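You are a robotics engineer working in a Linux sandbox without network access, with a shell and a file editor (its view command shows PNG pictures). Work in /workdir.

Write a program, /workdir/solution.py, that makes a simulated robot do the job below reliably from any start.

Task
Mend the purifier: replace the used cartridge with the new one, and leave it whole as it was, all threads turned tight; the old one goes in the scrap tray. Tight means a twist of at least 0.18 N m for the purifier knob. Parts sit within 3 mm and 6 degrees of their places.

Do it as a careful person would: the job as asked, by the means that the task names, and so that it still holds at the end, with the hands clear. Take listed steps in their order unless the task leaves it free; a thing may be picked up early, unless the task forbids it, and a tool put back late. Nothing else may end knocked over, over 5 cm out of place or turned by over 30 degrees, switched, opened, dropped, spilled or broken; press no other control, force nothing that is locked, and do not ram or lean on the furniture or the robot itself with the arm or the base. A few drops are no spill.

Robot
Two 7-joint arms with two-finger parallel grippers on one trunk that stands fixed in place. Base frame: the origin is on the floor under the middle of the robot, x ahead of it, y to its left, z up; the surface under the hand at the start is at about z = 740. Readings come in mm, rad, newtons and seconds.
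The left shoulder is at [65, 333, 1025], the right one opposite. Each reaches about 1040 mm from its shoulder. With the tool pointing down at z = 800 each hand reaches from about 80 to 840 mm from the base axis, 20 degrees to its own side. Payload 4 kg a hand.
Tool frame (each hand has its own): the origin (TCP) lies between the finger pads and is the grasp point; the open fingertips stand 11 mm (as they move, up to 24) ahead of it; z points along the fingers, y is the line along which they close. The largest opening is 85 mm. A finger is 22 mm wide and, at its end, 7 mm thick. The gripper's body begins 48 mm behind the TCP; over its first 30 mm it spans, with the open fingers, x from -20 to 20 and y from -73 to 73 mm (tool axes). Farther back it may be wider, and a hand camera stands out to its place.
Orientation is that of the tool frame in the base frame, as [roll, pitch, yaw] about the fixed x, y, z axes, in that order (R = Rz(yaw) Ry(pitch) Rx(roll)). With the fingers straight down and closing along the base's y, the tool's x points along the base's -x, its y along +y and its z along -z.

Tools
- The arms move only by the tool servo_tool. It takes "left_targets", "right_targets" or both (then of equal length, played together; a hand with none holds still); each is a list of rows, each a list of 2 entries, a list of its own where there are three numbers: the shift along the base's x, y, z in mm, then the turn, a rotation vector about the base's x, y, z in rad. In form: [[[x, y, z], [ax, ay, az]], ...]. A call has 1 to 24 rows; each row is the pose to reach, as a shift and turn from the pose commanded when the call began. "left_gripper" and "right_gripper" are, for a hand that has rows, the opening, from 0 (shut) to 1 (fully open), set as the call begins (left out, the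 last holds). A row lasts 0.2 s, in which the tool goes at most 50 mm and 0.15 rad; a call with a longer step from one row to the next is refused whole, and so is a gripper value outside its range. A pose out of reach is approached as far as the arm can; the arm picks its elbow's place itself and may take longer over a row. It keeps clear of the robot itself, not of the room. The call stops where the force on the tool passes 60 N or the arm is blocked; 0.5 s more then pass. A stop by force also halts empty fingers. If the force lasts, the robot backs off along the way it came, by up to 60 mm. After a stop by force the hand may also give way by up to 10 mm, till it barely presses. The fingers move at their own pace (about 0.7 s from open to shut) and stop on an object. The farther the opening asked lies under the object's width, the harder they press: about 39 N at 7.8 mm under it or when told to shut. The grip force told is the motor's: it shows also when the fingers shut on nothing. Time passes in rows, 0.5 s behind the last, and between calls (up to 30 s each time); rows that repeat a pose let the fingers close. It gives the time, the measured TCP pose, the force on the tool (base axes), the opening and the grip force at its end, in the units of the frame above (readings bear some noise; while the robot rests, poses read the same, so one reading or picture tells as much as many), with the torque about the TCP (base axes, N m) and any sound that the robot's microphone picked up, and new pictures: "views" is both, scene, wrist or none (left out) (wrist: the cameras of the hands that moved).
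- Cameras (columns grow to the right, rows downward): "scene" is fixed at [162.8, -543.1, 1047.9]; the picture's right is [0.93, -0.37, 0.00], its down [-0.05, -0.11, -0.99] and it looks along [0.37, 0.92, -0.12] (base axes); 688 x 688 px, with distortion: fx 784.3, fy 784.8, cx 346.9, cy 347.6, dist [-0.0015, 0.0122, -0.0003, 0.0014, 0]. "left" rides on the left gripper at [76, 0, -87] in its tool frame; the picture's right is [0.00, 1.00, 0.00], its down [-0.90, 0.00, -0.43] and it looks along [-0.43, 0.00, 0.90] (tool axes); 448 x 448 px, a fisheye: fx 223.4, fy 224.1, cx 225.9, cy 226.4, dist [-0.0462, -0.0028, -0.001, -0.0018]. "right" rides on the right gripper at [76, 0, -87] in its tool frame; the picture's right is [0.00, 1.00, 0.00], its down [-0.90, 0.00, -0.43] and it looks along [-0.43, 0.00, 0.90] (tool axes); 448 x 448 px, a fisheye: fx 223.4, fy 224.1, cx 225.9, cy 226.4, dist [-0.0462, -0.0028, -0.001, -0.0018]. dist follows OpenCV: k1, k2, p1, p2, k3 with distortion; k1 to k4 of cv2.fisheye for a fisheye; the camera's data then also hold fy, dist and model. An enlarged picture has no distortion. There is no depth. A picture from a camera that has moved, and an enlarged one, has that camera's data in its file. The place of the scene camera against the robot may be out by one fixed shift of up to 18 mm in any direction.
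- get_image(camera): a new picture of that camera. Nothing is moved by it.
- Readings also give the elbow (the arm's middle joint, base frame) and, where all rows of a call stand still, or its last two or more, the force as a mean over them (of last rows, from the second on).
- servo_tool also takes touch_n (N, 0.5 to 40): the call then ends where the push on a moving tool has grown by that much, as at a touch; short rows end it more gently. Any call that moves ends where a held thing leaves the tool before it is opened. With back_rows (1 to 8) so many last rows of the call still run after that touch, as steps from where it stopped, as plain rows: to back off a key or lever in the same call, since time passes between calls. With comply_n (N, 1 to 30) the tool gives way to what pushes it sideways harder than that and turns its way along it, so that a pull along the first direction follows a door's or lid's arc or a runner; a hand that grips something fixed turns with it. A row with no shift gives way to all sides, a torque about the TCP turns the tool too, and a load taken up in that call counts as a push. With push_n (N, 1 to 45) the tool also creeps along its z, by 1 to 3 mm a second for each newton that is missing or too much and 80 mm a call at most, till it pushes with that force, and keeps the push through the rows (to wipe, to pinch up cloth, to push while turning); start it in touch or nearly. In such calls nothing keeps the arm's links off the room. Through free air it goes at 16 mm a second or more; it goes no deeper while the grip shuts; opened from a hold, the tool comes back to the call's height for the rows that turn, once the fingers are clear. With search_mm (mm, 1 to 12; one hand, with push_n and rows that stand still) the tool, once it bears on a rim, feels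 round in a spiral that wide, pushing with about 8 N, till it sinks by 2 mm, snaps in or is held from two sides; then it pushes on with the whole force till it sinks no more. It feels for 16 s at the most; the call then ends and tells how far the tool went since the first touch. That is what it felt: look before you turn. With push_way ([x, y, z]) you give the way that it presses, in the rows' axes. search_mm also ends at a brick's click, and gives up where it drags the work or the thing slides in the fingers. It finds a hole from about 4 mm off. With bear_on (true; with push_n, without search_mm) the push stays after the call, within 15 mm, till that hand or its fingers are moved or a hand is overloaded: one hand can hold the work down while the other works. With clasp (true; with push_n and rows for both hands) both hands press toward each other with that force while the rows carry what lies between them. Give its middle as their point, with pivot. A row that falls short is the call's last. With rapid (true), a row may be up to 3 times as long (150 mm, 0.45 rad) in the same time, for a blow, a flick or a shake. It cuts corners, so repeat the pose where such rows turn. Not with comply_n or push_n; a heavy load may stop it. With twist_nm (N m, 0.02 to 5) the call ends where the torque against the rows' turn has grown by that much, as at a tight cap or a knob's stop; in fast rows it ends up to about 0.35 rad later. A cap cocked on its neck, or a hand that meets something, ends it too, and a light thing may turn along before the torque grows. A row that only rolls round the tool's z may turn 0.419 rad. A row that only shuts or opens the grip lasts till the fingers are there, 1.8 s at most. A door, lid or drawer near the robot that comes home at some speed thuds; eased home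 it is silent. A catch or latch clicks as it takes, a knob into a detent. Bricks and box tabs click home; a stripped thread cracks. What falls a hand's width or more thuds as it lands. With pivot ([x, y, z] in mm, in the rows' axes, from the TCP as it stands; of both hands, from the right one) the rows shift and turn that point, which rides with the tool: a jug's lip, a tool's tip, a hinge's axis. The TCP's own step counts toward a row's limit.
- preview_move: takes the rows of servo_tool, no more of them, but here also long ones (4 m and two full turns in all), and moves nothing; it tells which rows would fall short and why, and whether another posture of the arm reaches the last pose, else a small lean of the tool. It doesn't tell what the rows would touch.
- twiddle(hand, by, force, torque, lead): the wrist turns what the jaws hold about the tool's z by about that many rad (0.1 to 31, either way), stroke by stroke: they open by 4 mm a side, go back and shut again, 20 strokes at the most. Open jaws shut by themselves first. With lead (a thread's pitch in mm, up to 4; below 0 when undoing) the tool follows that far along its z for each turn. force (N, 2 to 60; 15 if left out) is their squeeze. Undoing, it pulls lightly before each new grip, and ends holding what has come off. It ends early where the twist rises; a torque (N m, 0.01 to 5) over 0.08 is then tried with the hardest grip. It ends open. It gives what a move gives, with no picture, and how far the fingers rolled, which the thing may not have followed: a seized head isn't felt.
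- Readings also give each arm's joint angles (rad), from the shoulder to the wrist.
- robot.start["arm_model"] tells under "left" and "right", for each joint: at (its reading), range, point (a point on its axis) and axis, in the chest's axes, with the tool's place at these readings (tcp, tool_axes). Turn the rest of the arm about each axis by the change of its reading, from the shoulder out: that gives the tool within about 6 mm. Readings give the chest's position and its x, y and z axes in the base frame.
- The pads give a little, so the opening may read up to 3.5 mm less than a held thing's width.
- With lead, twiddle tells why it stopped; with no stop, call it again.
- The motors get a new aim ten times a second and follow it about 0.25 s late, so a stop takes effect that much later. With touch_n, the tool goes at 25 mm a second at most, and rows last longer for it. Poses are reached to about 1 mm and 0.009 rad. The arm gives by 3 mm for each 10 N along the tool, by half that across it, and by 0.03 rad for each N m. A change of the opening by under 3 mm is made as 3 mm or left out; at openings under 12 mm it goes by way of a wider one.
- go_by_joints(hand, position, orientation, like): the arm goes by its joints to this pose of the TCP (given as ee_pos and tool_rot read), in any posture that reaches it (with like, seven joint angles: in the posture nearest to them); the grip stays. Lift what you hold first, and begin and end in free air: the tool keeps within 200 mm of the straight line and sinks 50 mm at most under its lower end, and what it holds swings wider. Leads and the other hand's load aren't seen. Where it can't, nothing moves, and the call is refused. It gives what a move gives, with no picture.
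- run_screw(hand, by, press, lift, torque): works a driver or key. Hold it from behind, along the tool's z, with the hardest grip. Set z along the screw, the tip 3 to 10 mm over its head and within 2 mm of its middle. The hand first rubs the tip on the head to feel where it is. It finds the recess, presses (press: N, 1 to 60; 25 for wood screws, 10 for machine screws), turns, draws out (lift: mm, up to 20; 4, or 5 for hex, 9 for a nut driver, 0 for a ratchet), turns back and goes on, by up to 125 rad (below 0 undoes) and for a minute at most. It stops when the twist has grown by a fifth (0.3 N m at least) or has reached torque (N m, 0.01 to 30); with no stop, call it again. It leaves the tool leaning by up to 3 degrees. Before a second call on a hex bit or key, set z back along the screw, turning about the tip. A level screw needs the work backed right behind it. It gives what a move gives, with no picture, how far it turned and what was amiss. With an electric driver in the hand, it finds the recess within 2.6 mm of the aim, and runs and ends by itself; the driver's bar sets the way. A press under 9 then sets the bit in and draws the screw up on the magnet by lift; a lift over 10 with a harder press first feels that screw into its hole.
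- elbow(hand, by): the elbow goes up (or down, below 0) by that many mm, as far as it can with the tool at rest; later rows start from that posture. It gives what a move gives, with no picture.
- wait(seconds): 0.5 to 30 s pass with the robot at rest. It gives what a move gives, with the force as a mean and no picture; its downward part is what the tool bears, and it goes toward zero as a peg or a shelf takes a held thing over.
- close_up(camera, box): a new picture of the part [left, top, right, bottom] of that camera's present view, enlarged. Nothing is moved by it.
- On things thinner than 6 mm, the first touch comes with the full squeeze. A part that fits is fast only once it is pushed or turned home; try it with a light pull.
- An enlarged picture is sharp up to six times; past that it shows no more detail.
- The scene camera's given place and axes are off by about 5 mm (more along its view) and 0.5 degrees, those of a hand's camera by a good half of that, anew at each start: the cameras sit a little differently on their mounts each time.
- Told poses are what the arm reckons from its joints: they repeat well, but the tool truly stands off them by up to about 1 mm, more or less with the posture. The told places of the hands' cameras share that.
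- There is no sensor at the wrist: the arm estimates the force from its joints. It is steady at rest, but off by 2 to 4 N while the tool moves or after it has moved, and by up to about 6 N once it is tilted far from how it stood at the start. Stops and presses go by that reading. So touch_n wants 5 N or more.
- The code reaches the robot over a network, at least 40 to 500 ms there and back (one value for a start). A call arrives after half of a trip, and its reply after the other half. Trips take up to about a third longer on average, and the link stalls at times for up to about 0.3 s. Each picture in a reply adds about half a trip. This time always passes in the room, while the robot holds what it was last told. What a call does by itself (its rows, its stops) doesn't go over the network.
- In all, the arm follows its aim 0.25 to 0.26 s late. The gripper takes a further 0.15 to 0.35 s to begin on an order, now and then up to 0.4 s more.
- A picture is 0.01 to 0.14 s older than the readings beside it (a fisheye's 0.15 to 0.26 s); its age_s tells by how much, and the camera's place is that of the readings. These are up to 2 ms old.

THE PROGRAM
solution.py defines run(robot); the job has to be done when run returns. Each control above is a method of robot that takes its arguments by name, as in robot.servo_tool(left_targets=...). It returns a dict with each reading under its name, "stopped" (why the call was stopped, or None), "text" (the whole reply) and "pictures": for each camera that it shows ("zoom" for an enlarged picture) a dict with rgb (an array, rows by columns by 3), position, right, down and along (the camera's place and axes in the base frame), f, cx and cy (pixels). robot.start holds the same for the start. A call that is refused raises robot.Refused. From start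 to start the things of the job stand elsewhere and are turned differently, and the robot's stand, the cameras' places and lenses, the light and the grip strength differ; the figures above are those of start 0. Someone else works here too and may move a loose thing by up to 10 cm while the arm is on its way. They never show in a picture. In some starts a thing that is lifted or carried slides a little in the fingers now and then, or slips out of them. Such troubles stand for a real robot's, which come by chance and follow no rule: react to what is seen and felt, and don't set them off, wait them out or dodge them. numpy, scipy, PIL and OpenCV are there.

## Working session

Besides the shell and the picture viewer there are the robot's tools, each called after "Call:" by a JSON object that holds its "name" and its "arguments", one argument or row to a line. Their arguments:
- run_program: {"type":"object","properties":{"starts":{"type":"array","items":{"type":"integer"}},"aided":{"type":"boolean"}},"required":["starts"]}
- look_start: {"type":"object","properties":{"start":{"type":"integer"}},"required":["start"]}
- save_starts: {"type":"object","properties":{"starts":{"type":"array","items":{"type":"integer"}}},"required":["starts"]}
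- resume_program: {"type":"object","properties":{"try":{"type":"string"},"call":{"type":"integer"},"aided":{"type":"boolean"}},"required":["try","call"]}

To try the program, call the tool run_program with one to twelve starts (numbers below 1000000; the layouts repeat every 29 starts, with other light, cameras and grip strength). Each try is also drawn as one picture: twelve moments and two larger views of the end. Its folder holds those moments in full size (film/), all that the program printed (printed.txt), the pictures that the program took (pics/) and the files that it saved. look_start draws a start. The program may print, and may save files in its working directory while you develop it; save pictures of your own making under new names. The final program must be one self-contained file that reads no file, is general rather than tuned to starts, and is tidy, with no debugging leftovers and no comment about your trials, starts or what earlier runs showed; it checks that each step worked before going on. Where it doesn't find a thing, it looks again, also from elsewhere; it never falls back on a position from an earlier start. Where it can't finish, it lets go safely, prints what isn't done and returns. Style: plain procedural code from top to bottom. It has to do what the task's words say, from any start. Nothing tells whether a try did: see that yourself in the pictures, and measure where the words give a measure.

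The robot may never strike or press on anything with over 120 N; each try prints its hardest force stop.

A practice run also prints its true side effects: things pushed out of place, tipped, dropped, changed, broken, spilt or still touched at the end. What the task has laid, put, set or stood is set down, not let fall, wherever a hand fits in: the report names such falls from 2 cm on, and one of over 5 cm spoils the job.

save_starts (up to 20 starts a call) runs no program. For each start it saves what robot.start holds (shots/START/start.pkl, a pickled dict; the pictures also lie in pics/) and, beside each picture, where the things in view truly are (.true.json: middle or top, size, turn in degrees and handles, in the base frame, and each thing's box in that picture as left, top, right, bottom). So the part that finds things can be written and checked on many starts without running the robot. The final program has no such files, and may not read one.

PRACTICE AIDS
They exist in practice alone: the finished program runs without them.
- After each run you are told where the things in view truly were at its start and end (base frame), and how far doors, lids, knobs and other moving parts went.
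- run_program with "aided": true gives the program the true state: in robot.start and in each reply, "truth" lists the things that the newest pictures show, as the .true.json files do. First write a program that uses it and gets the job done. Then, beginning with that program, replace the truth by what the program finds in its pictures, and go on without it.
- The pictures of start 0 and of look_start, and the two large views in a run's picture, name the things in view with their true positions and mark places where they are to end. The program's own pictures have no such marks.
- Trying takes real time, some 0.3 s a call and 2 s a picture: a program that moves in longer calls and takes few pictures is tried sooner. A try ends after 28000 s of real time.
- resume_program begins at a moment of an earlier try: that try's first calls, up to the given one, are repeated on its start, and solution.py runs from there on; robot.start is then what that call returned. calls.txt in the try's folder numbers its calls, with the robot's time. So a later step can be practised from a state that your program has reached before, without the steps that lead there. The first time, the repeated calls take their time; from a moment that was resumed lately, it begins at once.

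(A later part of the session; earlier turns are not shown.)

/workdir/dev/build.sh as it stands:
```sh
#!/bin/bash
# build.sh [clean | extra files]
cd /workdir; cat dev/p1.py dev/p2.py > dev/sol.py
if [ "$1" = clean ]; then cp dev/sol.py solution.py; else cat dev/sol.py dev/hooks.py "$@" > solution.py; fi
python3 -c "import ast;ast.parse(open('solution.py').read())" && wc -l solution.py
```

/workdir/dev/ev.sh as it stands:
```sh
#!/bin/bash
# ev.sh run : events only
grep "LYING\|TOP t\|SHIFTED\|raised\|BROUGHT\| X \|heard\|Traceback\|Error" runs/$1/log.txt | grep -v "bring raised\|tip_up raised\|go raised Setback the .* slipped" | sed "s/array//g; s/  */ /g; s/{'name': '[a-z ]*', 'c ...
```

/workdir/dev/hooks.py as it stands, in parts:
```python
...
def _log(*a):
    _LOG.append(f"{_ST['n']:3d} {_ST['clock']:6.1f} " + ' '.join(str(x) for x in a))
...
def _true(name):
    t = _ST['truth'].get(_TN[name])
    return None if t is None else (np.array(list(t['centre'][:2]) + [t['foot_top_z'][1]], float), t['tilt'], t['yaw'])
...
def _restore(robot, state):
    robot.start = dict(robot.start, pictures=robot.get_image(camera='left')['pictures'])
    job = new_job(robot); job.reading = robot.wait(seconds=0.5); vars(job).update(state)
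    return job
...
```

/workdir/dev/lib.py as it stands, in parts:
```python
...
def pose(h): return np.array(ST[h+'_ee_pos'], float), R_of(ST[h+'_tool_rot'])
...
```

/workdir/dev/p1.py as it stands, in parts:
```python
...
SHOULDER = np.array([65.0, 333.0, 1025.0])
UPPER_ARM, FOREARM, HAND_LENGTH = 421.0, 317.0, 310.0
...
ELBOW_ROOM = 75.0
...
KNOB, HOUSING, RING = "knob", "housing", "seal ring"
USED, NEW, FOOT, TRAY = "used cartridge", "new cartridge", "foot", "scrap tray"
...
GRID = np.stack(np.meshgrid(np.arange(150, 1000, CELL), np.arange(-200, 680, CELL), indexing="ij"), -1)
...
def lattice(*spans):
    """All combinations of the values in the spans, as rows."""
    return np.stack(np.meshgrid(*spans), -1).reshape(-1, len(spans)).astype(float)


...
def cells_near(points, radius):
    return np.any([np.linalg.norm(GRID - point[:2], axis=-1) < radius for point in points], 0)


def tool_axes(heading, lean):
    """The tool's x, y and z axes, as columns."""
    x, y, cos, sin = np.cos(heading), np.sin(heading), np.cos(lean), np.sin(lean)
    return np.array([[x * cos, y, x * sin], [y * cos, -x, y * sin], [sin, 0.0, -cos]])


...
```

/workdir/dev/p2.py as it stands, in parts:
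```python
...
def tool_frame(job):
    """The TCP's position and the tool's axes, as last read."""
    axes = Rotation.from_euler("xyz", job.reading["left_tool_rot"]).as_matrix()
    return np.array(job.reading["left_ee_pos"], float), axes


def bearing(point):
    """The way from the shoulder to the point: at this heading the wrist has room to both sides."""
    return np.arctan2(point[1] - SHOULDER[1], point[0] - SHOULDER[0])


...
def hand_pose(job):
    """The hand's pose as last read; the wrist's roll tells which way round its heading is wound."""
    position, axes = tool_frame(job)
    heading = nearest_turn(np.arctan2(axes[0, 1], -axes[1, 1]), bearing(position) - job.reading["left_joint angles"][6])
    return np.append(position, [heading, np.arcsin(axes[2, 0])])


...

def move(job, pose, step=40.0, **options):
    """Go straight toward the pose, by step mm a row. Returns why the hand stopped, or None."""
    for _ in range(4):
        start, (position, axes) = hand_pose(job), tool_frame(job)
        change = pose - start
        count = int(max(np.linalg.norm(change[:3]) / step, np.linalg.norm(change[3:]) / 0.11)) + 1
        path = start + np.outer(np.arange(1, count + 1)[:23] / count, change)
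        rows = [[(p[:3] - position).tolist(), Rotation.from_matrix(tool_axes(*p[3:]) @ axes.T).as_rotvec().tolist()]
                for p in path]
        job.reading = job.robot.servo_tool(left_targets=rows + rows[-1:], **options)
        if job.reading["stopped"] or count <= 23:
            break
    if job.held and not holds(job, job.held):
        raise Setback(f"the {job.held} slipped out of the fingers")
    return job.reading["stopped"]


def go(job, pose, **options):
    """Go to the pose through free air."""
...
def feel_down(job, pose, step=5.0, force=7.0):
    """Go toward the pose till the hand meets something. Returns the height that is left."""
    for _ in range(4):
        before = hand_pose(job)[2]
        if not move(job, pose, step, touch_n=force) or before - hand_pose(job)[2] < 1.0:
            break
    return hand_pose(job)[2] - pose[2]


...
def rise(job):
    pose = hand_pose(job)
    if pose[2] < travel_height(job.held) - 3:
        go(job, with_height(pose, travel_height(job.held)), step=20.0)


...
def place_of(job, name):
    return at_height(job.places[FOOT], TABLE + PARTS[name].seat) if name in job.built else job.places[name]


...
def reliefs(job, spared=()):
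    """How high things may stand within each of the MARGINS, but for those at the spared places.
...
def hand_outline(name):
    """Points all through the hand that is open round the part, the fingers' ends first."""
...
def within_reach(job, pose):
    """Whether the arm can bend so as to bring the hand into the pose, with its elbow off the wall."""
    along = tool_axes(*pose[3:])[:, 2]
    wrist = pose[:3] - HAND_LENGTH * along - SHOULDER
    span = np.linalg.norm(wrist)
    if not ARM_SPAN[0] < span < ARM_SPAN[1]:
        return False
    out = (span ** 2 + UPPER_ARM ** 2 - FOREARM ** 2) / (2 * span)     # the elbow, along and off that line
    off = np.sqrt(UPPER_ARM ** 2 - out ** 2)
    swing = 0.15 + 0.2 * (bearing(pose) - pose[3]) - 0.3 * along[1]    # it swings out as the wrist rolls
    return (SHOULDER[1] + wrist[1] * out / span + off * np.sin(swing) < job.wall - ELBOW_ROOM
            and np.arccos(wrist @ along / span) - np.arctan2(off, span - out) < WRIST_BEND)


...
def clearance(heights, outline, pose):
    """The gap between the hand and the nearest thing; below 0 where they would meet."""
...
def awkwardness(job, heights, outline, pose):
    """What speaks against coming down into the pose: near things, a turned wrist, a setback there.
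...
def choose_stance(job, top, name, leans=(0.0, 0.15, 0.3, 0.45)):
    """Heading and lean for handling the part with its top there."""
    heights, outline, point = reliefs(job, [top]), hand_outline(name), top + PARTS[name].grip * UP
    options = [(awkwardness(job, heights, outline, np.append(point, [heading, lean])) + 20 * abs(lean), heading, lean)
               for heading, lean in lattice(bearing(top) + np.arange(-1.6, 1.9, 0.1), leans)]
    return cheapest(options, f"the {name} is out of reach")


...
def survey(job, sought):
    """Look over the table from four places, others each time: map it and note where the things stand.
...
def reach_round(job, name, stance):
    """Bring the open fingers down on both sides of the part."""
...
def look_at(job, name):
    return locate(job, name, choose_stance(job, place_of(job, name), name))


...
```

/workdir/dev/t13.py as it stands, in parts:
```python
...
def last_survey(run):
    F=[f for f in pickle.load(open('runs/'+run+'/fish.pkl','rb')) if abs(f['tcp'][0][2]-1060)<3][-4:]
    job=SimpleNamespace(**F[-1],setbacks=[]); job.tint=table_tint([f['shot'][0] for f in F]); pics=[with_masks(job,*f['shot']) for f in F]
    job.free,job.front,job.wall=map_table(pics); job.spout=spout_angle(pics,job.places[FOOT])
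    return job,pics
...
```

Call:
{"name": "resume_program", "arguments": {
  "try": "018_start38",
  "call": 127,
  "aided": true
}}

```text
start 38: the program ran to its end; ended at 691 s after 145 calls; force stops 0; side effects: none; picture: runs/031_start38/film.png
truly, at the start (base frame, mm): purifier foot middle [470.0, 113.0, 808.0], turned -108.0 degrees; new cartridge middle [617.0, 217.0, 780.0], turned -111.0 degrees; purifier housing middle [458.0, 125.0, 813.0], turned -108.0 degrees; purifier knob middle [458.0, 125.0, 876.0], turned -108.0 degrees; scrap tray top [430.0, 354.0, 744.0], turned -64.0 degrees; water basin middle [447.0, -65.0, 760.0], turned -90.0 degrees; battery middle [557.0, -160.0, 765.0], turned -90.0 degrees; battery cover middle [492.0, -195.0, 755.0], turned -90.0 degrees; water pump middle [397.0, -195.0, 766.0], turned -90.0 degrees; noodle strainer middle [619.0, -65.0, 761.0], turned -90.0 degrees; battery middle [557.0, -230.0, 765.0], turned -90.0 degrees; scrap tray middle [430.0, 354.0, 755.0], turned -64.0 degrees; dipping cup middle [632.0, -168.0, 762.0], turned -90.0 degrees; pump spout middle [628.0, -237.0, 753.0], turned 80.0 degrees
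truly, at the end (base frame, mm): purifier foot middle [470.0, 113.0, 808.0], turned -108.0 degrees; new cartridge middle [622.0, 191.0, 780.0], turned -101.0 degrees; seal ring middle [589.0, 416.0, 748.0], turned -42.0 degrees; purifier housing middle [597.0, 52.0, 791.0], turned -114.0 degrees; purifier knob middle [615.0, 295.0, 752.0], turned 67.0 degrees; used cartridge middle [432.0, 355.0, 784.0], turned -72.0 degrees; scrap tray top [430.0, 354.0, 744.0], turned -64.0 degrees; leaflet middle [761.0, 215.0, 873.0], turned -91.0 degrees; scrap tray middle [430.0, 354.0, 755.0], turned -64.0 degrees; noodle strainer middle [619.0, -65.0, 761.0], turned -90.0 degrees; water basin middle [447.0, -65.0, 760.0], turned -90.0 degrees; water pump middle [397.0, -195.0, 766.0], turned -90.0 degrees; battery cover middle [492.0, -195.0, 755.0], turned -90.0 degrees; battery middle [557.0, -230.0, 765.0], turned -90.0 degrees; battery middle [557.0, -160.0, 765.0], turned -90.0 degrees; dipping cup middle [632.0, -168.0, 762.0], turned -90.0 degrees
knob the hand met something on its way (stopped in row 2 (left hand): the arm was blocked (upper arm on something outside); the commanded pose is now the measured one)
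aceback (most recent call last):
  File "solution.py", line 1175, in run
    try: _run(_Robot(robot))
         ~~~~^^^^^^^^^^^^^^^
  File "solution.py", line 1210, in _run
    except Setback as e: print(name, e); release(job)
                                         ~~~~~~~^^^^^
  File "solution.py", line 935, in release
    rise(job)
    ~~~~^^^^^
  File "solution.py", line 476, in rise
    go(job, with_height(pose, travel_height(job.held)), step=20.0)
    ~~^^^^^^^^^^^^^^^^^^^^^^^^^^^^^^^^^^^^^^^^^^^^^^^^^^^^^^^^^^^^
  File "solution.py", line 1144, in w
    try: r = g(*a, **k)
             ~^^^^^^^^^
  File "solution.py", line 444, in go
    raise Setback(f"the hand met something on its way ({stopped})")
<run_path>.Setback: the hand met something on its way (stopped in row 3 (left hand): the arm was blocked (upper arm on something outside); the commanded pose is now the measured one)
```

```bash
cd /workdir; dev/ev.sh 031_start38 | head -30; tail -32 runs/031_start38/log.txt | grep -v "  match\|  fit" | grep -E "^ ?[0-9]" | sed 's/F \[[^]]*\] Tz [-0-9.]* //; s/array//g; s/  */ /g' | cut -c1-250 | tail -14; grep SURVEY runs/031_start38/log.txt | grep -o "front.*spout [0-9]*"
```

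```text
 31 465.7 SHIFTED knob [594.81 319.12 767. -0.58 0.25] [354. 112. 767. -2.25 0.25]
 61 535.9 SHIFTED knob [350.29 109.04 767. -2.38 -0.63] [357. 244. 766.5 1.1 0.78]
 61 535.9 X laid knob
 80 555.7 locate raised Setback the knob doesn't show where it was
 82 561.0 locate raised Setback the knob doesn't show where it was
 82 561.0 LYING knob [366.98 254.26 758.5 ] 86 0.85  [369.0, 249.0, 758.0], 'yaw': 152.0, 'tilt': 90
 84 565.0 LYING knob [369.33 250.45 758.5 ] 60 0.98  [369.0, 249.0, 758.0], 'yaw': 152.0, 'tilt': 90
 84 565.0 TOP toward 60
102 611.1 SHIFTED knob [369.33 250.45 766.5 1.05 -0.25] [594. 319. 766.5 2.37 -0.25]
120 631.1 locate raised Setback the knob doesn't show where it was
122 634.2 locate raised Setback the knob doesn't show where it was
122 634.2 LYING knob [591.35 319.27 758.5 ] -42 0.82  [592.0, 316.0, 758.0], 'yaw': -132.0, 'tilt': 90
124 637.2 LYING knob [591.1 317.83 758.5 ] -45 1.04  [592.0, 316.0, 758.0], 'yaw': -132.0, 'tilt': 90
124 637.2 TOP toward 135
143 688.9 go raised Setback the hand met something on its way (stopped in row 2 (left hand): the arm was blocked (upper arm on something outside); the commanded pose is n
143 688.9 shift_part raised Setback the hand met something on its way (stopped in row 2 (left hand): the arm was blocked (upper arm on something outside); the commanded p
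145 691.2 go raised Setback the hand met something on its way (stopped in row 3 (left hand): the arm was blocked (upper arm on something outside); the commanded pose is n
145 691.2 Traceback (most recent call last):
Traceback (most recent call last):
front 318.0 wall 544.0 spout 346
front 318.0 wall 544.0 spout 346
front 318.0 wall 544.0 spout 344
front 318.0 wall 541.0 spout 346
```

View /workdir/runs/031_start38/film.png

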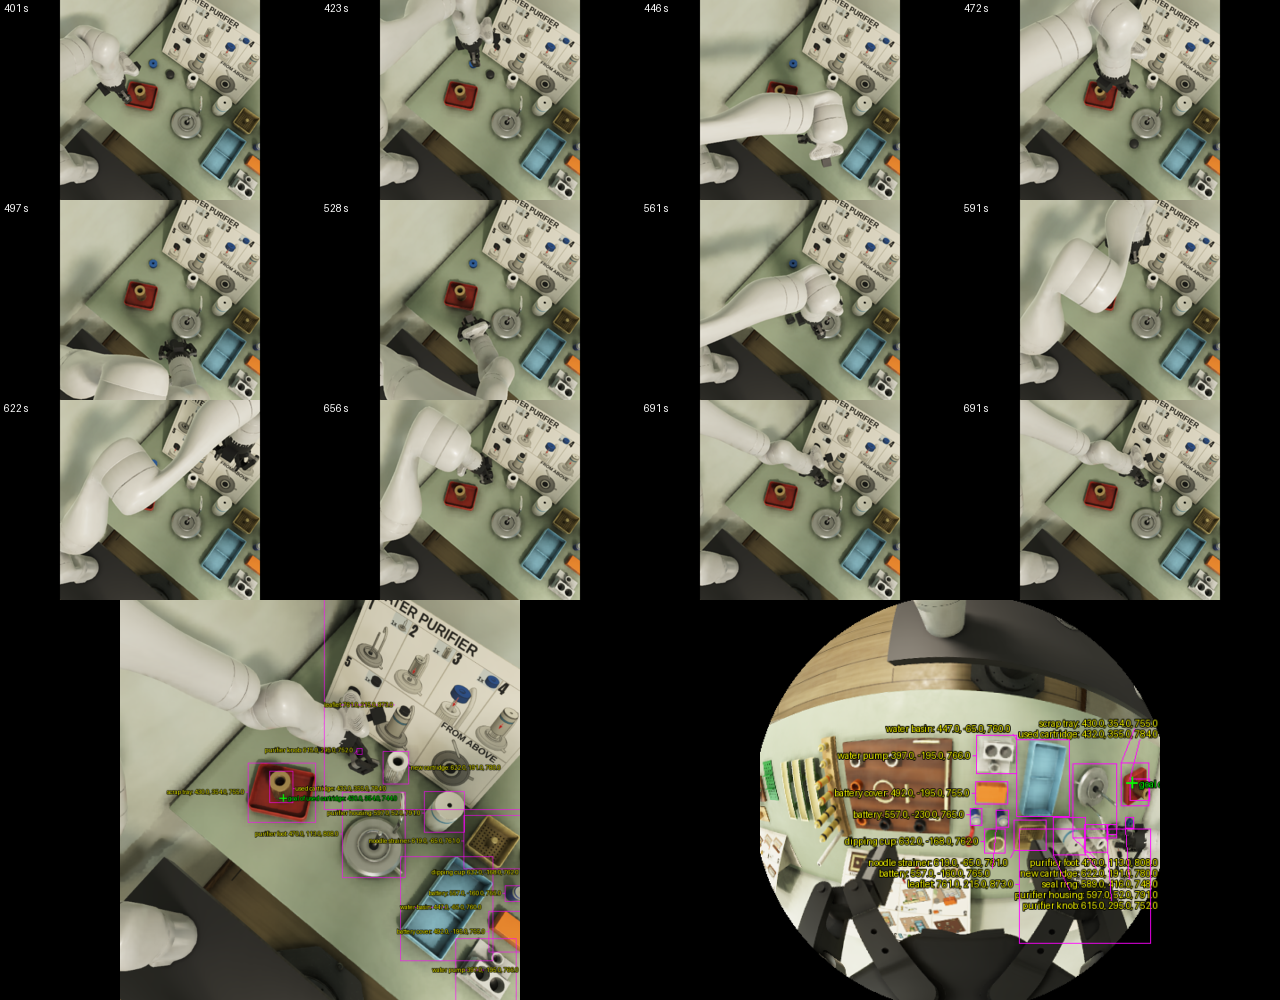

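```bash
cd /workdir; grep -E "^1(2[4-9]|3[0-9]|4[0-5]) " runs/031_start38/log.txt | grep -v "  match\|  fit\|raised" | sed 's/ Tz [-0-9.]* / /; s/array//g; s/  */ /g; s/0\.\([0-9][0-9]\)[0-9]\{6,\}/.\1/g' | cut -c1-230
```

```text
124 637.2 LYING knob [591.1 317.83 758.5 ] -45 1.04 {'name': 'purifier knob', 'centre': [592.0, 316.0, 758.0], 'size': [37.0, 37.0, 24.0], 'yaw': -132.0, 'tilt': 90, 'foot_top_z': [734.0, 783.0]}
124 637.2 TOP toward 135
125 637.2 PARK knob [603. 307. 766. -0.45 0.57]
126 639.5 servo 1 {'left_gripper': .64} [516.1, 321.8, 925.1] [3.141, 0.002, -0.028] F [-1.9, 0.1, -0.7] w 54.5 0.0 j7 0.166 el [250.1, 292.1, 1398.0] 
127 640.6 servo 2 [516.1, 321.8, 925.1] [3.141, 0.002, -0.028] F [-1.9, 0.1, -0.7] w 54.5 0.0 j7 0.166 el [250.1, 292.1, 1398.0] 
128 645.9 servo 23 [586.8, 322.0, 924.6] [3.14, -0.002, 2.352] F [-1.4, -0.1, -1.1] w 54.5 0.1 j7 -1.92 el [314.1, 201.0, 1335.1] 
129 647.7 servo 6 [586.6, 322.5, 925.0] [-3.135, 0.452, 2.363] F [-3.3, 0.0, -1.2] w 54.5 0.3 j7 -1.438 el [276.1, 276.2, 1382.0] 
130 653.2 servo 24 {'touch_n': 7.0} [587.0, 322.0, 810.8] [3.14, 0.452, 2.36] F [-2.6, -1.2, 0.0] w 54.5 0.1 j7 -1.112 el [341.9, 289.0, 1335.2] 
131 655.9 servo 10 {'touch_n': 7.0} [586.3, 322.3, 767.0] [3.142, 0.459, 2.351] F [-2.5, -1.0, 0.6] w 54.5 0.1 j7 -0.955 el [370.0, 295.0, 1306.9] 
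132 657.9 servo 1 {'left_gripper': 0.0} [586.6, 322.2, 767.4] [3.14, 0.461, 2.351] F [-2.1, -1.1, 3.0] w 36.8 42.7 j7 -0.951 el [369.9, 296.1, 1307.0] 
133 660.4 servo 9 [586.7, 321.9, 924.0] [3.142, 0.459, 2.351] F [-1.6, -0.6, -1.8] w 36.8 43.8 j7 -1.422 el [275.1, 279.9, 1383.0] 
134 662.3 servo 6 [586.3, 322.6, 925.5] [-3.139, -0.002, 2.354] F [-2.6, -0.5, -0.5] w 36.8 42.7 j7 -1.916 el [313.9, 201.1, 1333.9] 
135 667.8 servo 24 [601.7, 308.4, 924.8] [3.141, 0.003, -0.122] F [-1.7, 0.6, -1.2] w 35.5 40.1 j7 0.215 el [314.0, 287.8, 1358.0] 
136 669.3 servo 4 [602.9, 307.2, 924.9] [-3.141, -0.002, -0.452] F [-2.3, 0.1, -0.8] w 35.5 40.1 j7 0.501 el [314.1, 300.0, 1358.9] 
137 671.4 servo 7 [602.5, 306.8, 925.3] [3.138, -0.564, -0.444] F [-2.0, -1.4, 0.6] w 35.5 40.5 j7 1.059 el [229.1, 387.1, 1405.9] 
138 676.9 servo 24 {'touch_n': 7.0} [603.4, 306.5, 856.5] [3.138, -0.564, -0.444] F [-1.8, -0.3, 0.9] w 35.5 39.6 j7 1.182 el [276.0, 429.3, 1372.0] 
139 682.4 servo 24 {'touch_n': 7.0} [602.3, 306.6, 788.1] [-3.134, -0.567, -0.448] F [-2.2, -0.6, 0.9] w 35.5 40.0 j7 1.22 el [323.0, 481.0, 1317.0] 
140 684.3 servo 12 {'touch_n': 7.0} [605.9, 292.2, 784.5] [-3.107, -0.569, -0.504] F [-5.3, 7.8, -6.2] w 35.5 39.9 j7 1.223 el [332.0, 470.2, 1314.1] ['the left upper arm leant on something, up to 96 N', 'hardest press of base, tr
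141 685.8 servo 12 {'touch_n': 7.0} [610.5, 280.5, 791.6] [-3.033, -0.592, -0.63] F [-6.4, 6.4, -2.0] w 35.5 40.1 j7 1.244 el [332.0, 468.9, 1314.8] ['the left upper arm leant on something, up to 136 N', 'hardest press of base, tr
142 687.8 servo 1 {'left_gripper': .67} [617.0, 276.1, 793.9] [-2.97, -0.625, -0.735] F [-2.5, 1.2, -2.4] w 47.2 0.0 j7 1.257 el [334.0, 483.2, 1304.9] ['the left upper arm leant on something, up to 143 N', 'hardest press of base,
143 688.9 servo 8 [614.3, 266.1, 796.6] [-3.056, -0.621, -0.694] F [-3.5, 0.3, -0.4] w 57.5 0.1 j7 1.239 el [332.0, 484.1, 1306.8] ['the left upper arm leant on something, up to 51 N', 'hardest press of base, trunk or arm so far: 
144 690.2 servo 1 {'left_gripper': 1.0} [614.0, 264.6, 796.8] [-3.058, -0.621, -0.7] F [-3.2, -0.2, -0.1] w 85.2 0.2 j7 1.241 el [332.0, 484.1, 1306.8] ['the left upper arm leant on something, up to 9 N', 'hardest press of base, t
145 691.2 servo 8 [615.8, 266.0, 810.9] [-3.103, -0.625, -0.663] F [-3.5, -0.6, -0.7] w 85.2 0.0 j7 1.225 el [322.0, 483.9, 1316.0] ['the left upper arm leant on something, up to 28 N', 'hardest press of base, trunk or arm so far:
145 691.2 Traceback (most recent call last):
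```

```bash
cd /workdir; python3 - <<'E'
s=open('dev/p2.py').read()
s=s.replace('''    swing = 0.15 + 0.2 * (bearing(pose) - pose[3]) - 0.3 * along[1]    # it swings out as the wrist rolls
''','''    swing = 0.15 + 0.2 * (bearing(pose) - pose[3]) + max(-along[1], 0)     # it follows the hand's roll and lean
''')
s=s.replace('''def move(job, pose, step=40.0, **options):
    """Go straight toward the pose, by step mm a row. Returns why the hand stopped, or None."""
    for _ in range(4):
''','''def mind_elbow(job):
    """Swing the elbow back up if it has drifted toward the wall."""
    (position, axes), elbow = tool_frame(job), job.reading["left_elbow"]
    if elbow[1] > job.wall - 2 * ELBOW_ROOM and bearing(elbow) > bearing(position - HAND_LENGTH * axes[:, 2]) + 0.1:
        job.reading = job.robot.elbow(hand="left", by=30)


def move(job, pose, step=40.0, **options):
    """Go straight toward the pose, by step mm a row. Returns why the hand stopped, or None."""
    for _ in range(4):
        mind_elbow(job)
''')
s=s.replace('''        if not move(job, pose, step, touch_n=force) or before - hand_pose(job)[2] < 1.0:
            break
''','''        stopped = move(job, pose, step, touch_n=force)
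        if not stopped or "blocked" in stopped or before - hand_pose(job)[2] < 1.0:
            break
''')
open('dev/p2.py','w').write(s)
E
cat > dev/x9.py <<'E'

def _P(x, y, z): return np.array([x, y, z], float)
def _run(robot):
    st = dict(mount=np.array([1.9, 2.35, 1.18, .00489, .0036, .00348]), built=[], held=None, front=312, wall=544, places={})
    job = _restore(robot, st); rise(job)
    go(job, np.array([602, 306, 925, 0, 0])); go(job, np.array([602, 306, 925, -0.45, 0]))
    go(job, np.array([602, 306, 925, -0.45, 0.57]))
    for z in (890, 860, 830): feel_down(job, np.array([602, 306, z, -0.45, 0.57]))
    job.reading = robot.wait(seconds=5)
    go(job, np.array([602, 306, 925, -0.45, 0.57]))
    job.reading = robot.elbow(hand='left', by=30); job.reading = robot.elbow(hand='left', by=30)
    go(job, np.array([602, 306, 925, -0.45, 0.0]))
E
dev/build.sh dev/x9.py
```

```text
1210 solution.py
```

Call:
{"name": "resume_program", "arguments": {
  "try": "018_start38",
  "call": 127,
  "aided": true
}}

```text
start 38: the program ran to its end; ended at 430 s after 15 calls; force stops 0; side effects: none; picture: runs/032_start38/film.png
truly, at the start (base frame, mm): purifier foot middle [470.0, 113.0, 808.0], turned -108.0 degrees; new cartridge middle [617.0, 217.0, 780.0], turned -111.0 degrees; purifier housing middle [458.0, 125.0, 813.0], turned -108.0 degrees; purifier knob middle [458.0, 125.0, 876.0], turned -108.0 degrees; scrap tray top [430.0, 354.0, 744.0], turned -64.0 degrees; water basin middle [447.0, -65.0, 760.0], turned -90.0 degrees; battery middle [557.0, -160.0, 765.0], turned -90.0 degrees; battery cover middle [492.0, -195.0, 755.0], turned -90.0 degrees; water pump middle [397.0, -195.0, 766.0], turned -90.0 degrees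; noodle strainer middle [619.0, -65.0, 761.0], turned -90.0 degrees; battery middle [557.0, -230.0, 765.0], turned -90.0 degrees; scrap tray middle [430.0, 354.0, 755.0], turned -64.0 degrees; dipping cup middle [632.0, -168.0, 762.0], turned -90.0 degrees; pump spout middle [628.0, -237.0, 753.0], turned 80.0 degrees
truly, at the end (base frame, mm): purifier foot middle [470.0, 113.0, 808.0], turned -108.0 degrees; new cartridge middle [617.0, 217.0, 780.0], turned -111.0 degrees; seal ring middle [589.0, 416.0, 748.0], turned -42.0 degrees; purifier housing middle [597.0, 52.0, 791.0], turned -114.0 degrees; purifier knob middle [595.0, 319.0, 752.0], turned 41.0 degrees; used cartridge middle [432.0, 355.0, 784.0], turned -72.0 degrees; scrap tray top [430.0, 354.0, 744.0], turned -64.0 degrees; leaflet middle [761.0, 215.0, 873.0], turned -91.0 degrees; scrap tray middle [430.0, 354.0, 755.0], turned -64.0 degrees; water pump middle [397.0, -195.0, 766.0], turned -90.0 degrees; battery cover middle [492.0, -195.0, 755.0], turned -90.0 degrees; battery middle [557.0, -230.0, 765.0], turned -90.0 degrees; noodle strainer middle [619.0, -65.0, 761.0], turned -90.0 degrees; battery middle [557.0, -160.0, 765.0], turned -90.0 degrees; water basin middle [447.0, -65.0, 760.0], turned -90.0 degrees; pump spout middle [628.0, -237.0, 753.0], turned 80.0 degrees
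```

```bash
cd /workdir; cat runs/032_start38/log.txt | sed 's/ Tz [-0-9.]* / /; s/array//g; s/  */ /g; s/0\.\([0-9][0-9]\)[0-9]\{6,\}/.\1/g' | cut -c1-250
```

```text
 2 402.7 wait 0 {'seconds': 0.5} [358.0, 373.3, 925.4] [-3.14, -0.001, -0.234] F [-1.3, 0.7, -0.8] w 64.0 0.1 j7 0.49 el [125.9, 319.0, 1440.1] 
 3 405.0 servo 8 [602.0, 305.9, 924.6] [3.14, 0.0, -0.005] F [-1.8, 0.3, 0.2] w 64.0 0.0 j7 0.187 el [315.1, 259.9, 1353.2] 
 4 406.9 servo 6 [602.3, 305.9, 925.5] [3.141, 0.0, -0.447] F [-2.0, 0.8, 0.0] w 64.0 0.0 j7 0.569 el [314.1, 278.0, 1356.1] 
 5 408.9 servo 7 [601.6, 306.5, 924.8] [-3.142, -0.569, -0.456] F [-3.6, 0.3, -0.2] w 64.0 0.0 j7 1.218 el [230.1, 369.9, 1408.2] 
 6 411.2 servo 8 {'touch_n': 7.0} [602.3, 306.0, 889.5] [3.142, -0.569, -0.449] F [-1.3, -0.2, -0.6] w 64.0 0.1 j7 1.325 el [253.0, 389.9, 1394.0] 
 7 413.3 servo 7 {'touch_n': 7.0} [601.5, 306.2, 860.5] [3.142, -0.569, -0.447] F [-1.5, -1.1, 0.0] w 64.0 0.1 j7 1.412 el [273.0, 417.0, 1377.1] 
 8 415.0 elbow 0 {'by': 30} [601.4, 306.0, 860.7] [3.142, -0.571, -0.447] F [-1.8, -1.0, 0.4] w 64.0 0.0 j7 1.716 el [276.0, 379.1, 1382.0] ['left hand out of reach, approached as far as the arm can: row 1']
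 9 417.2 servo 8 {'touch_n': 7.0} [602.1, 305.2, 829.9] [-3.142, -0.569, -0.447] F [-1.8, 1.1, -0.2] w 64.0 0.1 j7 2.007 el [296.9, 422.9, 1359.9] 
 10 422.9 wait 0 {'seconds': 5} [602.2, 305.2, 830.2] [-3.142, -0.569, -0.447] F [-1.9, 1.0, -0.3] w 64.0 0.1 j7 2.007 el [296.2, 422.9, 1360.1] 
 11 424.4 elbow 0 {'by': 30} [602.1, 305.6, 829.7] [3.141, -0.571, -0.449] F [-1.0, 0.3, -0.4] w 64.0 0.0 j7 2.07 el [301.1, 378.9, 1366.2] ['left hand out of reach, approached as far as the arm can: row 1']
 12 426.0 servo 4 [602.4, 306.5, 925.8] [3.141, -0.571, -0.447] F [-1.8, 0.5, 0.1] w 64.0 0.1 j7 1.433 el [236.1, 321.2, 1406.9] 
 13 427.0 elbow 0 {'by': 30} [602.5, 306.4, 925.3] [3.141, -0.571, -0.447] F [-1.8, 0.6, 0.2] w 64.0 0.0 j7 1.435 el [236.1, 321.2, 1406.9] ['left hand out of reach, approached as far as the arm can: row 1']
 14 428.0 elbow 0 {'by': 30} [602.5, 306.4, 925.4] [3.141, -0.571, -0.449] F [-1.8, 0.5, 0.2] w 64.0 0.0 j7 1.435 el [236.1, 321.2, 1406.9] ['left hand out of reach, approached as far as the arm can: row 1']
 15 430.1 servo 7 [601.9, 306.2, 925.4] [-3.14, 0.005, -0.452] F [-1.1, 0.4, -1.1] w 64.0 0.1 j7 0.731 el [317.1, 229.0, 1342.2] 
```

```bash
cd /workdir; tail -3 runs/031_start38/calls.txt | cut -c1-150; cat > dev/x9.py <<'E'

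def _P(x, y, z): return np.array([x, y, z], float)
def _run(robot):
    st = dict(mount=np.array([1.9, 2.35, 1.18, .00489, .0036, .00348]), built=[], held=None, front=312, wall=544,
            places={FOOT: _P(458, 125, 762), TRAY: _P(431, 355, 770), USED: _P(432, 355, 824), KNOB: _P(615, 295, 764), HOUSING: _P(597, 52, 842), RING: _P(589, 416, 756), NEW: _P(622, 191, 820)})
    job = _restore(robot, st); job.reading = robot.elbow(hand='left', by=30); rise(job); survey(job, [])
    look_at(job, KNOB); _log(' X ', _true(KNOB))
    reach_round(job, KNOB, choose_stance(job, place_of(job, KNOB), KNOB)); rise(job)
E
dev/build.sh dev/x9.py
```

```text
270 688.9 s servo_tool
271 690.2 s servo_tool
272 691.2 s servo_tool
1206 solution.py
```

Call:
{"name": "resume_program", "arguments": {
  "try": "031_start38",
  "call": 272,
  "aided": true
}}

```text
start 38: the program ran to its end; ended at 728 s after 25 calls; force stops 0; side effects: none; picture: runs/033_start38/film.png
truly, at the start (base frame, mm): purifier foot middle [470.0, 113.0, 808.0], turned -108.0 degrees; new cartridge middle [617.0, 217.0, 780.0], turned -111.0 degrees; purifier housing middle [458.0, 125.0, 813.0], turned -108.0 degrees; purifier knob middle [458.0, 125.0, 876.0], turned -108.0 degrees; scrap tray top [430.0, 354.0, 744.0], turned -64.0 degrees; water basin middle [447.0, -65.0, 760.0], turned -90.0 degrees; battery middle [557.0, -160.0, 765.0], turned -90.0 degrees; battery cover middle [492.0, -195.0, 755.0], turned -90.0 degrees; water pump middle [397.0, -195.0, 766.0], turned -90.0 degrees; noodle strainer middle [619.0, -65.0, 761.0], turned -90.0 degrees; battery middle [557.0, -230.0, 765.0], turned -90.0 degrees; scrap tray middle [430.0, 354.0, 755.0], turned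 -64.0 degrees; dipping cup middle [632.0, -168.0, 762.0], turned -90.0 degrees; pump spout middle [628.0, -237.0, 753.0], turned 80.0 degrees
truly, at the end (base frame, mm): purifier foot middle [470.0, 113.0, 808.0], turned -108.0 degrees; new cartridge middle [601.0, 133.0, 762.0], turned 10.0 degrees; seal ring middle [589.0, 416.0, 748.0], turned -42.0 degrees; purifier housing middle [597.0, 52.0, 791.0], turned -114.0 degrees; purifier knob middle [594.0, 331.0, 752.0], turned -45.0 degrees; used cartridge middle [432.0, 355.0, 784.0], turned -72.0 degrees; scrap tray top [430.0, 354.0, 744.0], turned -64.0 degrees; leaflet middle [761.0, 215.0, 873.0], turned -91.0 degrees; scrap tray middle [430.0, 354.0, 755.0], turned -64.0 degrees; water pump middle [397.0, -195.0, 766.0], turned -90.0 degrees; battery cover middle [492.0, -195.0, 755.0], turned -90.0 degrees; battery middle [557.0, -230.0, 765.0], turned -90.0 degrees; battery middle [557.0, -160.0, 765.0], turned -90.0 degrees; noodle strainer middle [619.0, -65.0, 761.0], turned -90.0 degrees; water basin middle [447.0, -65.0, 760.0], turned -90.0 degrees
```

```bash
cd /workdir; grep " X \|fit\|raised\|HOLD" runs/033_start38/log.txt | sed 's/array//g; s/  */ /g' | cut -c1-200; cat dev/t16.py; python3 dev/t16.py 033_start38
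```

```text
 17 713.1 fit knob [-1.22 1.94 -0.02 0. ] share 1.00 at [593.9 331.54 764.02] err (([-0.1 , 0.54, 0.02]), 0)
 17 713.1 X (([594., 331., 764.]), 0, -45.0)
 20 715.0 fit knob [-0.47 2.35 -0.87 0. ] share 1.00 at [593.93 331.39 764.87] err (([-0.07, 0.39, 0.87]), 0)
 24 725.4 fit knob held [-0.33 -0.13 -0.37 0.14] share 0.90 at [594.03 331.16 764.22] err (([0.03, 0.16, 0.22]), 0)
 24 725.4 HOLD knob [-0.55 -0.13 1.11] 0.144
from t8 import *
R=[r for r in recs('runs/'+sys.argv[1]) if r['name'] in (KNOB,RING)]
print([(r['n'],float(round(r['res'][1],2)),r['true'] and r['true'][1]) for r in R])
def im(r):
    x=cv2.resize(r['pic']['rgb'][...,::-1],(250,250),interpolation=cv2.INTER_AREA); cv2.putText(x,f"{r['n']} t{r['true'] and r['true'][1]} {r['res'][1]:.2f}",(3,14),0,.5,(255,0,255),1); return x
sheet([im(r) for r in R][:18],6)
[(17, 1.0, 0), (20, 1.0, 0), (24, 0.9, 0)]
```

View /workdir/dev/a.png

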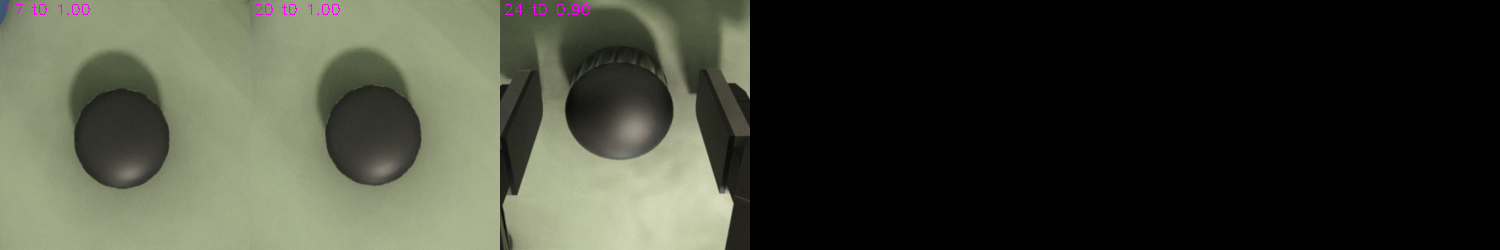

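```bash
cd /workdir; dev/build.sh dev/x8.py
```

```text
1219 solution.py
```

Call:
{"name": "resume_program", "arguments": {
  "try": "018_start38",
  "call": 127,
  "aided": true
}}

```text
start 38: the program ran to its end; ended at 584 s after 94 calls; force stops 0; side effects: none; picture: runs/034_start38/film.png
truly, at the start (base frame, mm): purifier foot middle [470.0, 113.0, 808.0], turned -108.0 degrees; new cartridge middle [617.0, 217.0, 780.0], turned -111.0 degrees; purifier housing middle [458.0, 125.0, 813.0], turned -108.0 degrees; purifier knob middle [458.0, 125.0, 876.0], turned -108.0 degrees; scrap tray top [430.0, 354.0, 744.0], turned -64.0 degrees; water basin middle [447.0, -65.0, 760.0], turned -90.0 degrees; battery middle [557.0, -160.0, 765.0], turned -90.0 degrees; battery cover middle [492.0, -195.0, 755.0], turned -90.0 degrees; water pump middle [397.0, -195.0, 766.0], turned -90.0 degrees; noodle strainer middle [619.0, -65.0, 761.0], turned -90.0 degrees; battery middle [557.0, -230.0, 765.0], turned -90.0 degrees; scrap tray middle [430.0, 354.0, 755.0], turned -64.0 degrees; dipping cup middle [632.0, -168.0, 762.0], turned -90.0 degrees; pump spout middle [628.0, -237.0, 753.0], turned 80.0 degrees
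truly, at the end (base frame, mm): purifier foot middle [470.0, 113.0, 808.0], turned -108.0 degrees; new cartridge middle [617.0, 217.0, 780.0], turned -111.0 degrees; seal ring middle [589.0, 416.0, 748.0], turned -42.0 degrees; purifier housing middle [597.0, 52.0, 791.0], turned -114.0 degrees; purifier knob middle [371.0, 243.0, 758.0], turned 160.0 degrees; used cartridge middle [432.0, 356.0, 784.0], turned -72.0 degrees; scrap tray top [430.0, 354.0, 744.0], turned -64.0 degrees; scrap tray middle [430.0, 354.0, 755.0], turned -64.0 degrees; water basin middle [447.0, -65.0, 760.0], turned -90.0 degrees; water pump middle [397.0, -195.0, 766.0], turned -90.0 degrees; battery cover middle [492.0, -195.0, 755.0], turned -90.0 degrees; leaflet middle [761.0, 215.0, 873.0], turned -91.0 degrees; battery middle [557.0, -230.0, 765.0], turned -90.0 degrees; battery middle [557.0, -160.0, 765.0], turned -90.0 degrees; noodle strainer middle [619.0, -65.0, 761.0], turned -90.0 degrees; pump spout middle [628.0, -237.0, 753.0], turned 80.0 degrees
knob the fingers met something over the knob
```

```bash
cd /workdir; dev/ev.sh 034_start38 | head -40; grep -c "elbow" runs/034_start38/log.txt; grep -c leant runs/034_start38/log.txt; python3 dev/t16.py 034_start38
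```

```text
 31 463.7 SHIFTED knob [590.1 320.57 767. -0.28 0.25] [357.09 115.8 767. -2.25 0.25]
 61 532.8 SHIFTED knob [348.92 105.97 767. 0.76 0.78] [366. 232. 766.5 -1.92 -0.63]
 61 532.8 X laid knob
 80 555.0 locate raised Setback the knob doesn't show where it was
 82 560.1 locate raised Setback the knob doesn't show where it was
 82 560.1 LYING knob [375.11 247.57 758.5 ] 83 0.84  [371.0, 243.0, 758.0], 'yaw': 160.0, 'tilt': 90
 84 563.7 LYING knob [370.96 244.72 758.5 ] 71 0.95  [371.0, 243.0, 758.0], 'yaw': 160.0, 'tilt': 90
 84 563.7 TOP toward 71
 92 580.1 shift_part raised Setback the fingers met something over the knob
0
0
[(14, 1.0, 0), (43, 0.99, 0), (74, 0.43, 90), (77, 0.43, 90), (80, 0.42, 90)]
```

```bash
cd /workdir; grep -E "^ (8[4-9]|9[0-4]) " runs/034_start38/log.txt | grep -v "  match\|  fit\|raised" | sed 's/ Tz [-0-9.]* / /; s/array//g; s/  */ /g; s/0\.\([0-9][0-9]\)[0-9]\{6,\}/.\1/g' | cut -c1-230; ls runs/034_start38/film; ls runs/034_start38/pics | tail -4
```

```text
 84 563.7 LYING knob [370.96 244.72 758.5 ] 71 0.95 {'name': 'purifier knob', 'centre': [371.0, 243.0, 758.0], 'size': [37.0, 37.0, 24.0], 'yaw': 160.0, 'tilt': 90, 'foot_top_z': [735.0, 782.0]}
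 84 563.7 TOP toward 71
 85 563.7 PARK knob [594. 319. 766. -0.03 0.57]
 86 565.9 servo 1 {'left_gripper': .64} [305.9, 215.6, 924.5] [3.14, -0.002, 0.429] F [-1.0, 0.9, -1.4] w 55.2 0.1 j7 -0.881 el [98.2, 324.0, 1444.0] 
 87 567.0 servo 2 [305.7, 215.7, 924.8] [3.141, 0.0, 0.429] F [-1.4, 0.8, -1.5] w 55.2 0.0 j7 -0.881 el [96.9, 324.1, 1443.9] 
 88 569.5 servo 9 [373.1, 250.5, 925.6] [-3.136, 0.005, 1.239] F [-2.2, 0.2, -1.2] w 55.2 0.1 j7 -1.466 el [143.0, 312.9, 1437.1] 
 89 571.4 servo 6 [373.6, 250.4, 924.7] [3.135, 0.45, 1.231] F [-1.4, 0.5, -0.9] w 55.2 0.1 j7 -0.805 el [192.7, 352.0, 1423.0] 
 90 576.8 servo 24 {'touch_n': 7.0} [372.3, 250.5, 811.1] [-3.142, 0.457, 1.234] F [-1.7, 0.1, -0.1] w 55.2 0.0 j7 -0.586 el [287.9, 373.9, 1375.1] 
 91 578.9 servo 10 {'touch_n': 7.0} [373.2, 250.1, 786.6] [3.14, 0.449, 1.234] F [-2.3, -1.0, 1.5] w 55.2 0.0 j7 -0.545 el [308.9, 378.9, 1361.0] ['stopped in row 7 (left hand): TOUCH']
 92 580.1 servo 6 {'touch_n': 7.0} [373.2, 251.0, 786.5] [-3.138, 0.45, 1.238] F [-1.7, 0.7, 1.5] w 55.2 0.1 j7 -0.55 el [308.8, 378.0, 1359.9] ['stopped in row 2 (left hand): TOUCH']
 93 581.4 servo 1 {'left_gripper': 1.0} [372.5, 250.6, 786.9] [-3.133, 0.45, 1.239] F [-0.7, 1.0, 1.4] w 85.2 0.0 j7 -0.555 el [310.0, 376.9, 1359.9] 
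 94 583.7 servo 8 [372.4, 250.6, 924.0] [-3.141, 0.454, 1.234] F [-2.7, 0.0, -1.5] w 85.2 0.1 j7 -0.801 el [195.0, 351.1, 1422.9] 
00_401s.png
01_423s.png
02_423s.png
03_445s.png
04_470s.png
05_495s.png
06_495s.png
07_525s.png
08_553s.png
09_584s.png
10_584s.png
11_584s.png
236_left.json
236_left.png
237_zoom.json
237_zoom.png
```

```bash
cd /workdir; python3 - <<'E'
import cv2,numpy as np
a=cv2.imread('runs/034_start38/pics/236_left.png'); b=cv2.imread('runs/034_start38/film/09_584s.png'); print(b.shape)
cv2.imwrite('dev/a.png',np.hstack([cv2.resize(a,(600,600)),cv2.resize(b,(600,600))]))
E
```

```text
(400, 640, 3)
```

View /workdir/dev/a.png

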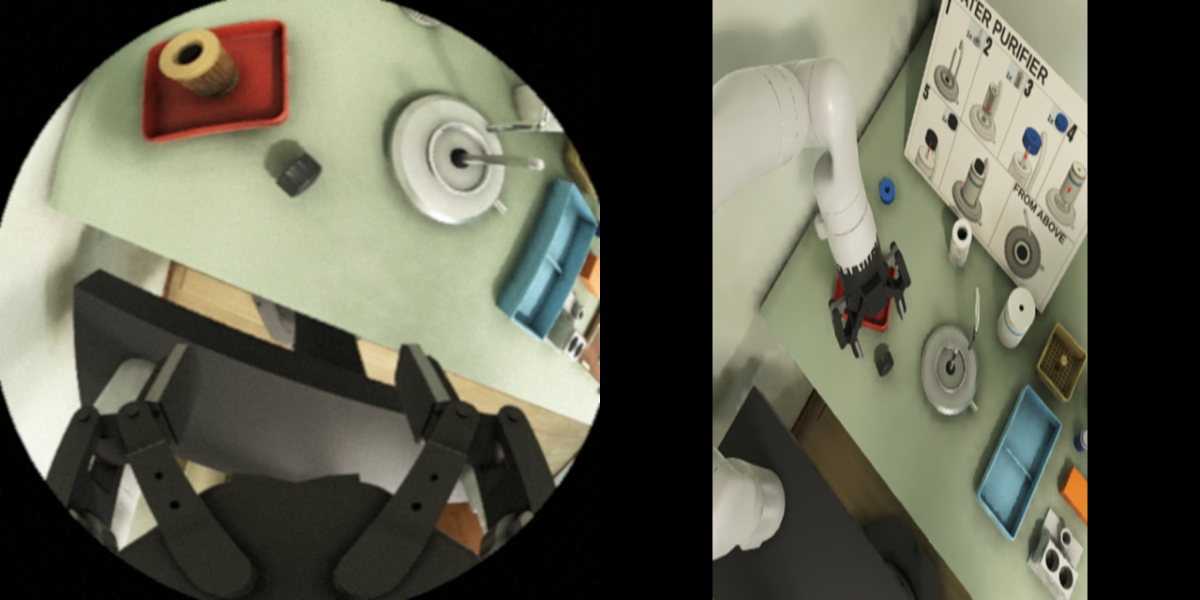

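```bash
cd /workdir; grep SURVEY runs/034_start38/log.txt | tail -1 | sed 's/array//g; s/  */ /g' | cut -c1-330; cat dev/t13.py | head -40; cat dev/t17.py
```

```text
 71 548.1 SURVEY {'foot': ([457.59, 128.47, 762. ]), 'scrap tray': ([432.9 , 356.44, 770. ]), 'used cartridge': ([433.49, 355.19, 824. ]), 'housing': ([589.34, 64.48, 842. ]), 'seal ring': ([589.65, 416.17, 756. ]), 'new cartridge': ([616.02, 218.5 , 820. ]), 'knob': ([374.6 , 248.62, 764. ])} front 318.0 wall 544.0 spout 344 tr
from t8 import *
def last_survey(run):
    F=[f for f in pickle.load(open('runs/'+run+'/fish.pkl','rb')) if abs(f['tcp'][0][2]-1060)<3][-4:]
    job=SimpleNamespace(**F[-1],setbacks=[]); job.tint=table_tint([f['shot'][0] for f in F]); pics=[with_masks(job,*f['shot']) for f in F]
    job.free,job.front,job.wall=map_table(pics); job.spout=spout_angle(pics,job.places[FOOT])
    return job,pics
if __name__=='__main__':
  ims=[]
  for run in sys.argv[1:]:
    for pic in last_survey(run)[1][::3]:
        ims+=[cv2.resize(x[20:330,70:380],(380,380),interpolation=cv2.INTER_CUBIC) for x in (pic['rgb'][...,::-1],show(pic))]
  sheet(ims,4)
from t13 import *
job,pics=last_survey('028_start38'); job.front=312; job.free&=(GRID[...,0]>=312)&(GRID[...,1]<=job.wall); job.held=None
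job.places.pop(RING); job.free|=cells_near([np.array([533,233])],30); print(job.wall,job.places)
H=reliefs(job); out=hand_outline(RING)
im=np.dstack([np.clip(H[0]*1.5,0,255)]*3).astype('u1'); im[job.free&(im[...,0]==0)]=(0,70,0); im=cv2.resize(im,None,fx=3,fy=3,interpolation=0)
ims=[]
for side,leans in ((1,TIP),(-1,TIP[::-1])):
    o=im.copy()
    for x in range(340,700,20):
        for y in range(0,520,20):
            p=np.array([x,y,767.])
            if not job.free[cell_index(p[None])][0]: continue
            c=[(awkwardness(job,H,out,np.append(p+side*18*way(h),[h,leans[0]])),h) for h in bearing(p)+np.arange(-2.4,2.5,.2)]
            for cost,h in c:
                if cost<12: cv2.line(o,(y+200,x-150),(int(y+200+9*side*np.sin(h)),int(x-150+9*side*np.cos(h))),(0,255,255) if cost<7 else (0,0,255),1)
    ims.append(o[::-1,::-1][150:750,100:750].copy())
sheet(ims,2)
```

```bash
cd /workdir/dev; cat > t22.py <<'E'
from t13 import *
import os; os.chdir('/workdir')
job,pics=last_survey('034_start38'); job.front=318; job.wall=544; job.free&=(GRID[...,0]>=312)&(GRID[...,1]<=job.wall); job.held=None
job.places.pop(KNOB); job.free|=cells_near([np.array([371,244])],30); print(job.places)
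H=reliefs(job); out=hand_outline(KNOB)
for z in (790,780,766.5):
    p=np.array([373,250.5,z,1.234,-0.455]); print(z,clearance(H,out,p),awkwardness(job,H,out,p))
for h,l in lattice([1.234,1.234-np.pi],[-0.455,-.25,0,.25,.565]):
    p=np.array([371,245,766.5,h,l]); print(h,l,clearance(H,out,p),awkwardness(job,H,out,p))
E
cd ..; python3 dev/t22.py
```

```text
{'foot': array([459.81, 125.62, 762.  ]), 'scrap tray': array([433.37, 351.72, 770.  ]), 'used cartridge': array([434.26, 353.81, 824.  ]), 'housing': array([596.95,  55.53, 842.  ]), 'seal ring': array([590.77, 414.76, 756.  ]), 'new cartridge': array([616.56, 217.21, 820.  ])}
790 -4.0 54.61956207545585
780 -4.0 54.61956207545585
766.5 -4.0 54.61956207545585
1.234 -0.455 -4.0 54.63787385588618
-1.9075926535897931 -0.455 14.0 inf
1.234 -0.25 -4.0 inf
-1.9075926535897931 -0.25 14.0 inf
1.234 0.0 14.0 inf
-1.9075926535897931 0.0 14.0 inf
1.234 0.25 14.0 inf
-1.9075926535897931 0.25 8.0 inf
1.234 0.565 14.0 5.574083779929907
-1.9075926535897931 0.565 -4.0 inf
```

```bash
cd /workdir; cat > dev/x9.py <<'E'

def _run(robot):
    st = dict(mount=np.array([1.9, 2.35, 1.18, .00489, .0036, .00348]), built=[], held=None, front=312, wall=544, places={})
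    job = _restore(robot, st); rise(job)
    print({k: np.round(j['range'], 2).tolist() for k, j in enumerate(robot.r.start['arm_model']['left']['joints'])} if 'arm_model' in robot.r.start and 'joints' in robot.r.start['arm_model']['left'] else list(robot.r.start))
    for x, y, h, l in ((350, 250, 0, 0), (330, 333, 0, 0), (330, 333, 1.5, 0), (330, 333, -1.5, 0), (300, 333, 0, 0), (350, 250, 0, .3), (350, 250, 0, .6), (400, 300, 0, .8), (350, 250, 1.2, .5)):
        go(job, np.array([x, y, 925, h, 0])); position, axes = tool_frame(job)
        pose = np.array([x, y, 766, h, l]); path = hand_pose(job) + np.outer(np.arange(1, 9) / 8, pose - hand_pose(job))
        rows = [[(p[:3] - position).tolist(), Rotation.from_matrix(tool_axes(*p[3:]) @ axes.T).as_rotvec().tolist()] for p in path]
        r = robot.r.preview_move(left_targets=rows)
        print(x, y, h, l, 'span %.0f' % np.linalg.norm(pose[:3] - 310 * tool_axes(h, l)[:, 2] - SHOULDER), r['text'][:170].replace('\n', ' '))
E
dev/build.sh dev/x9.py
```

```text
1209 solution.py
```

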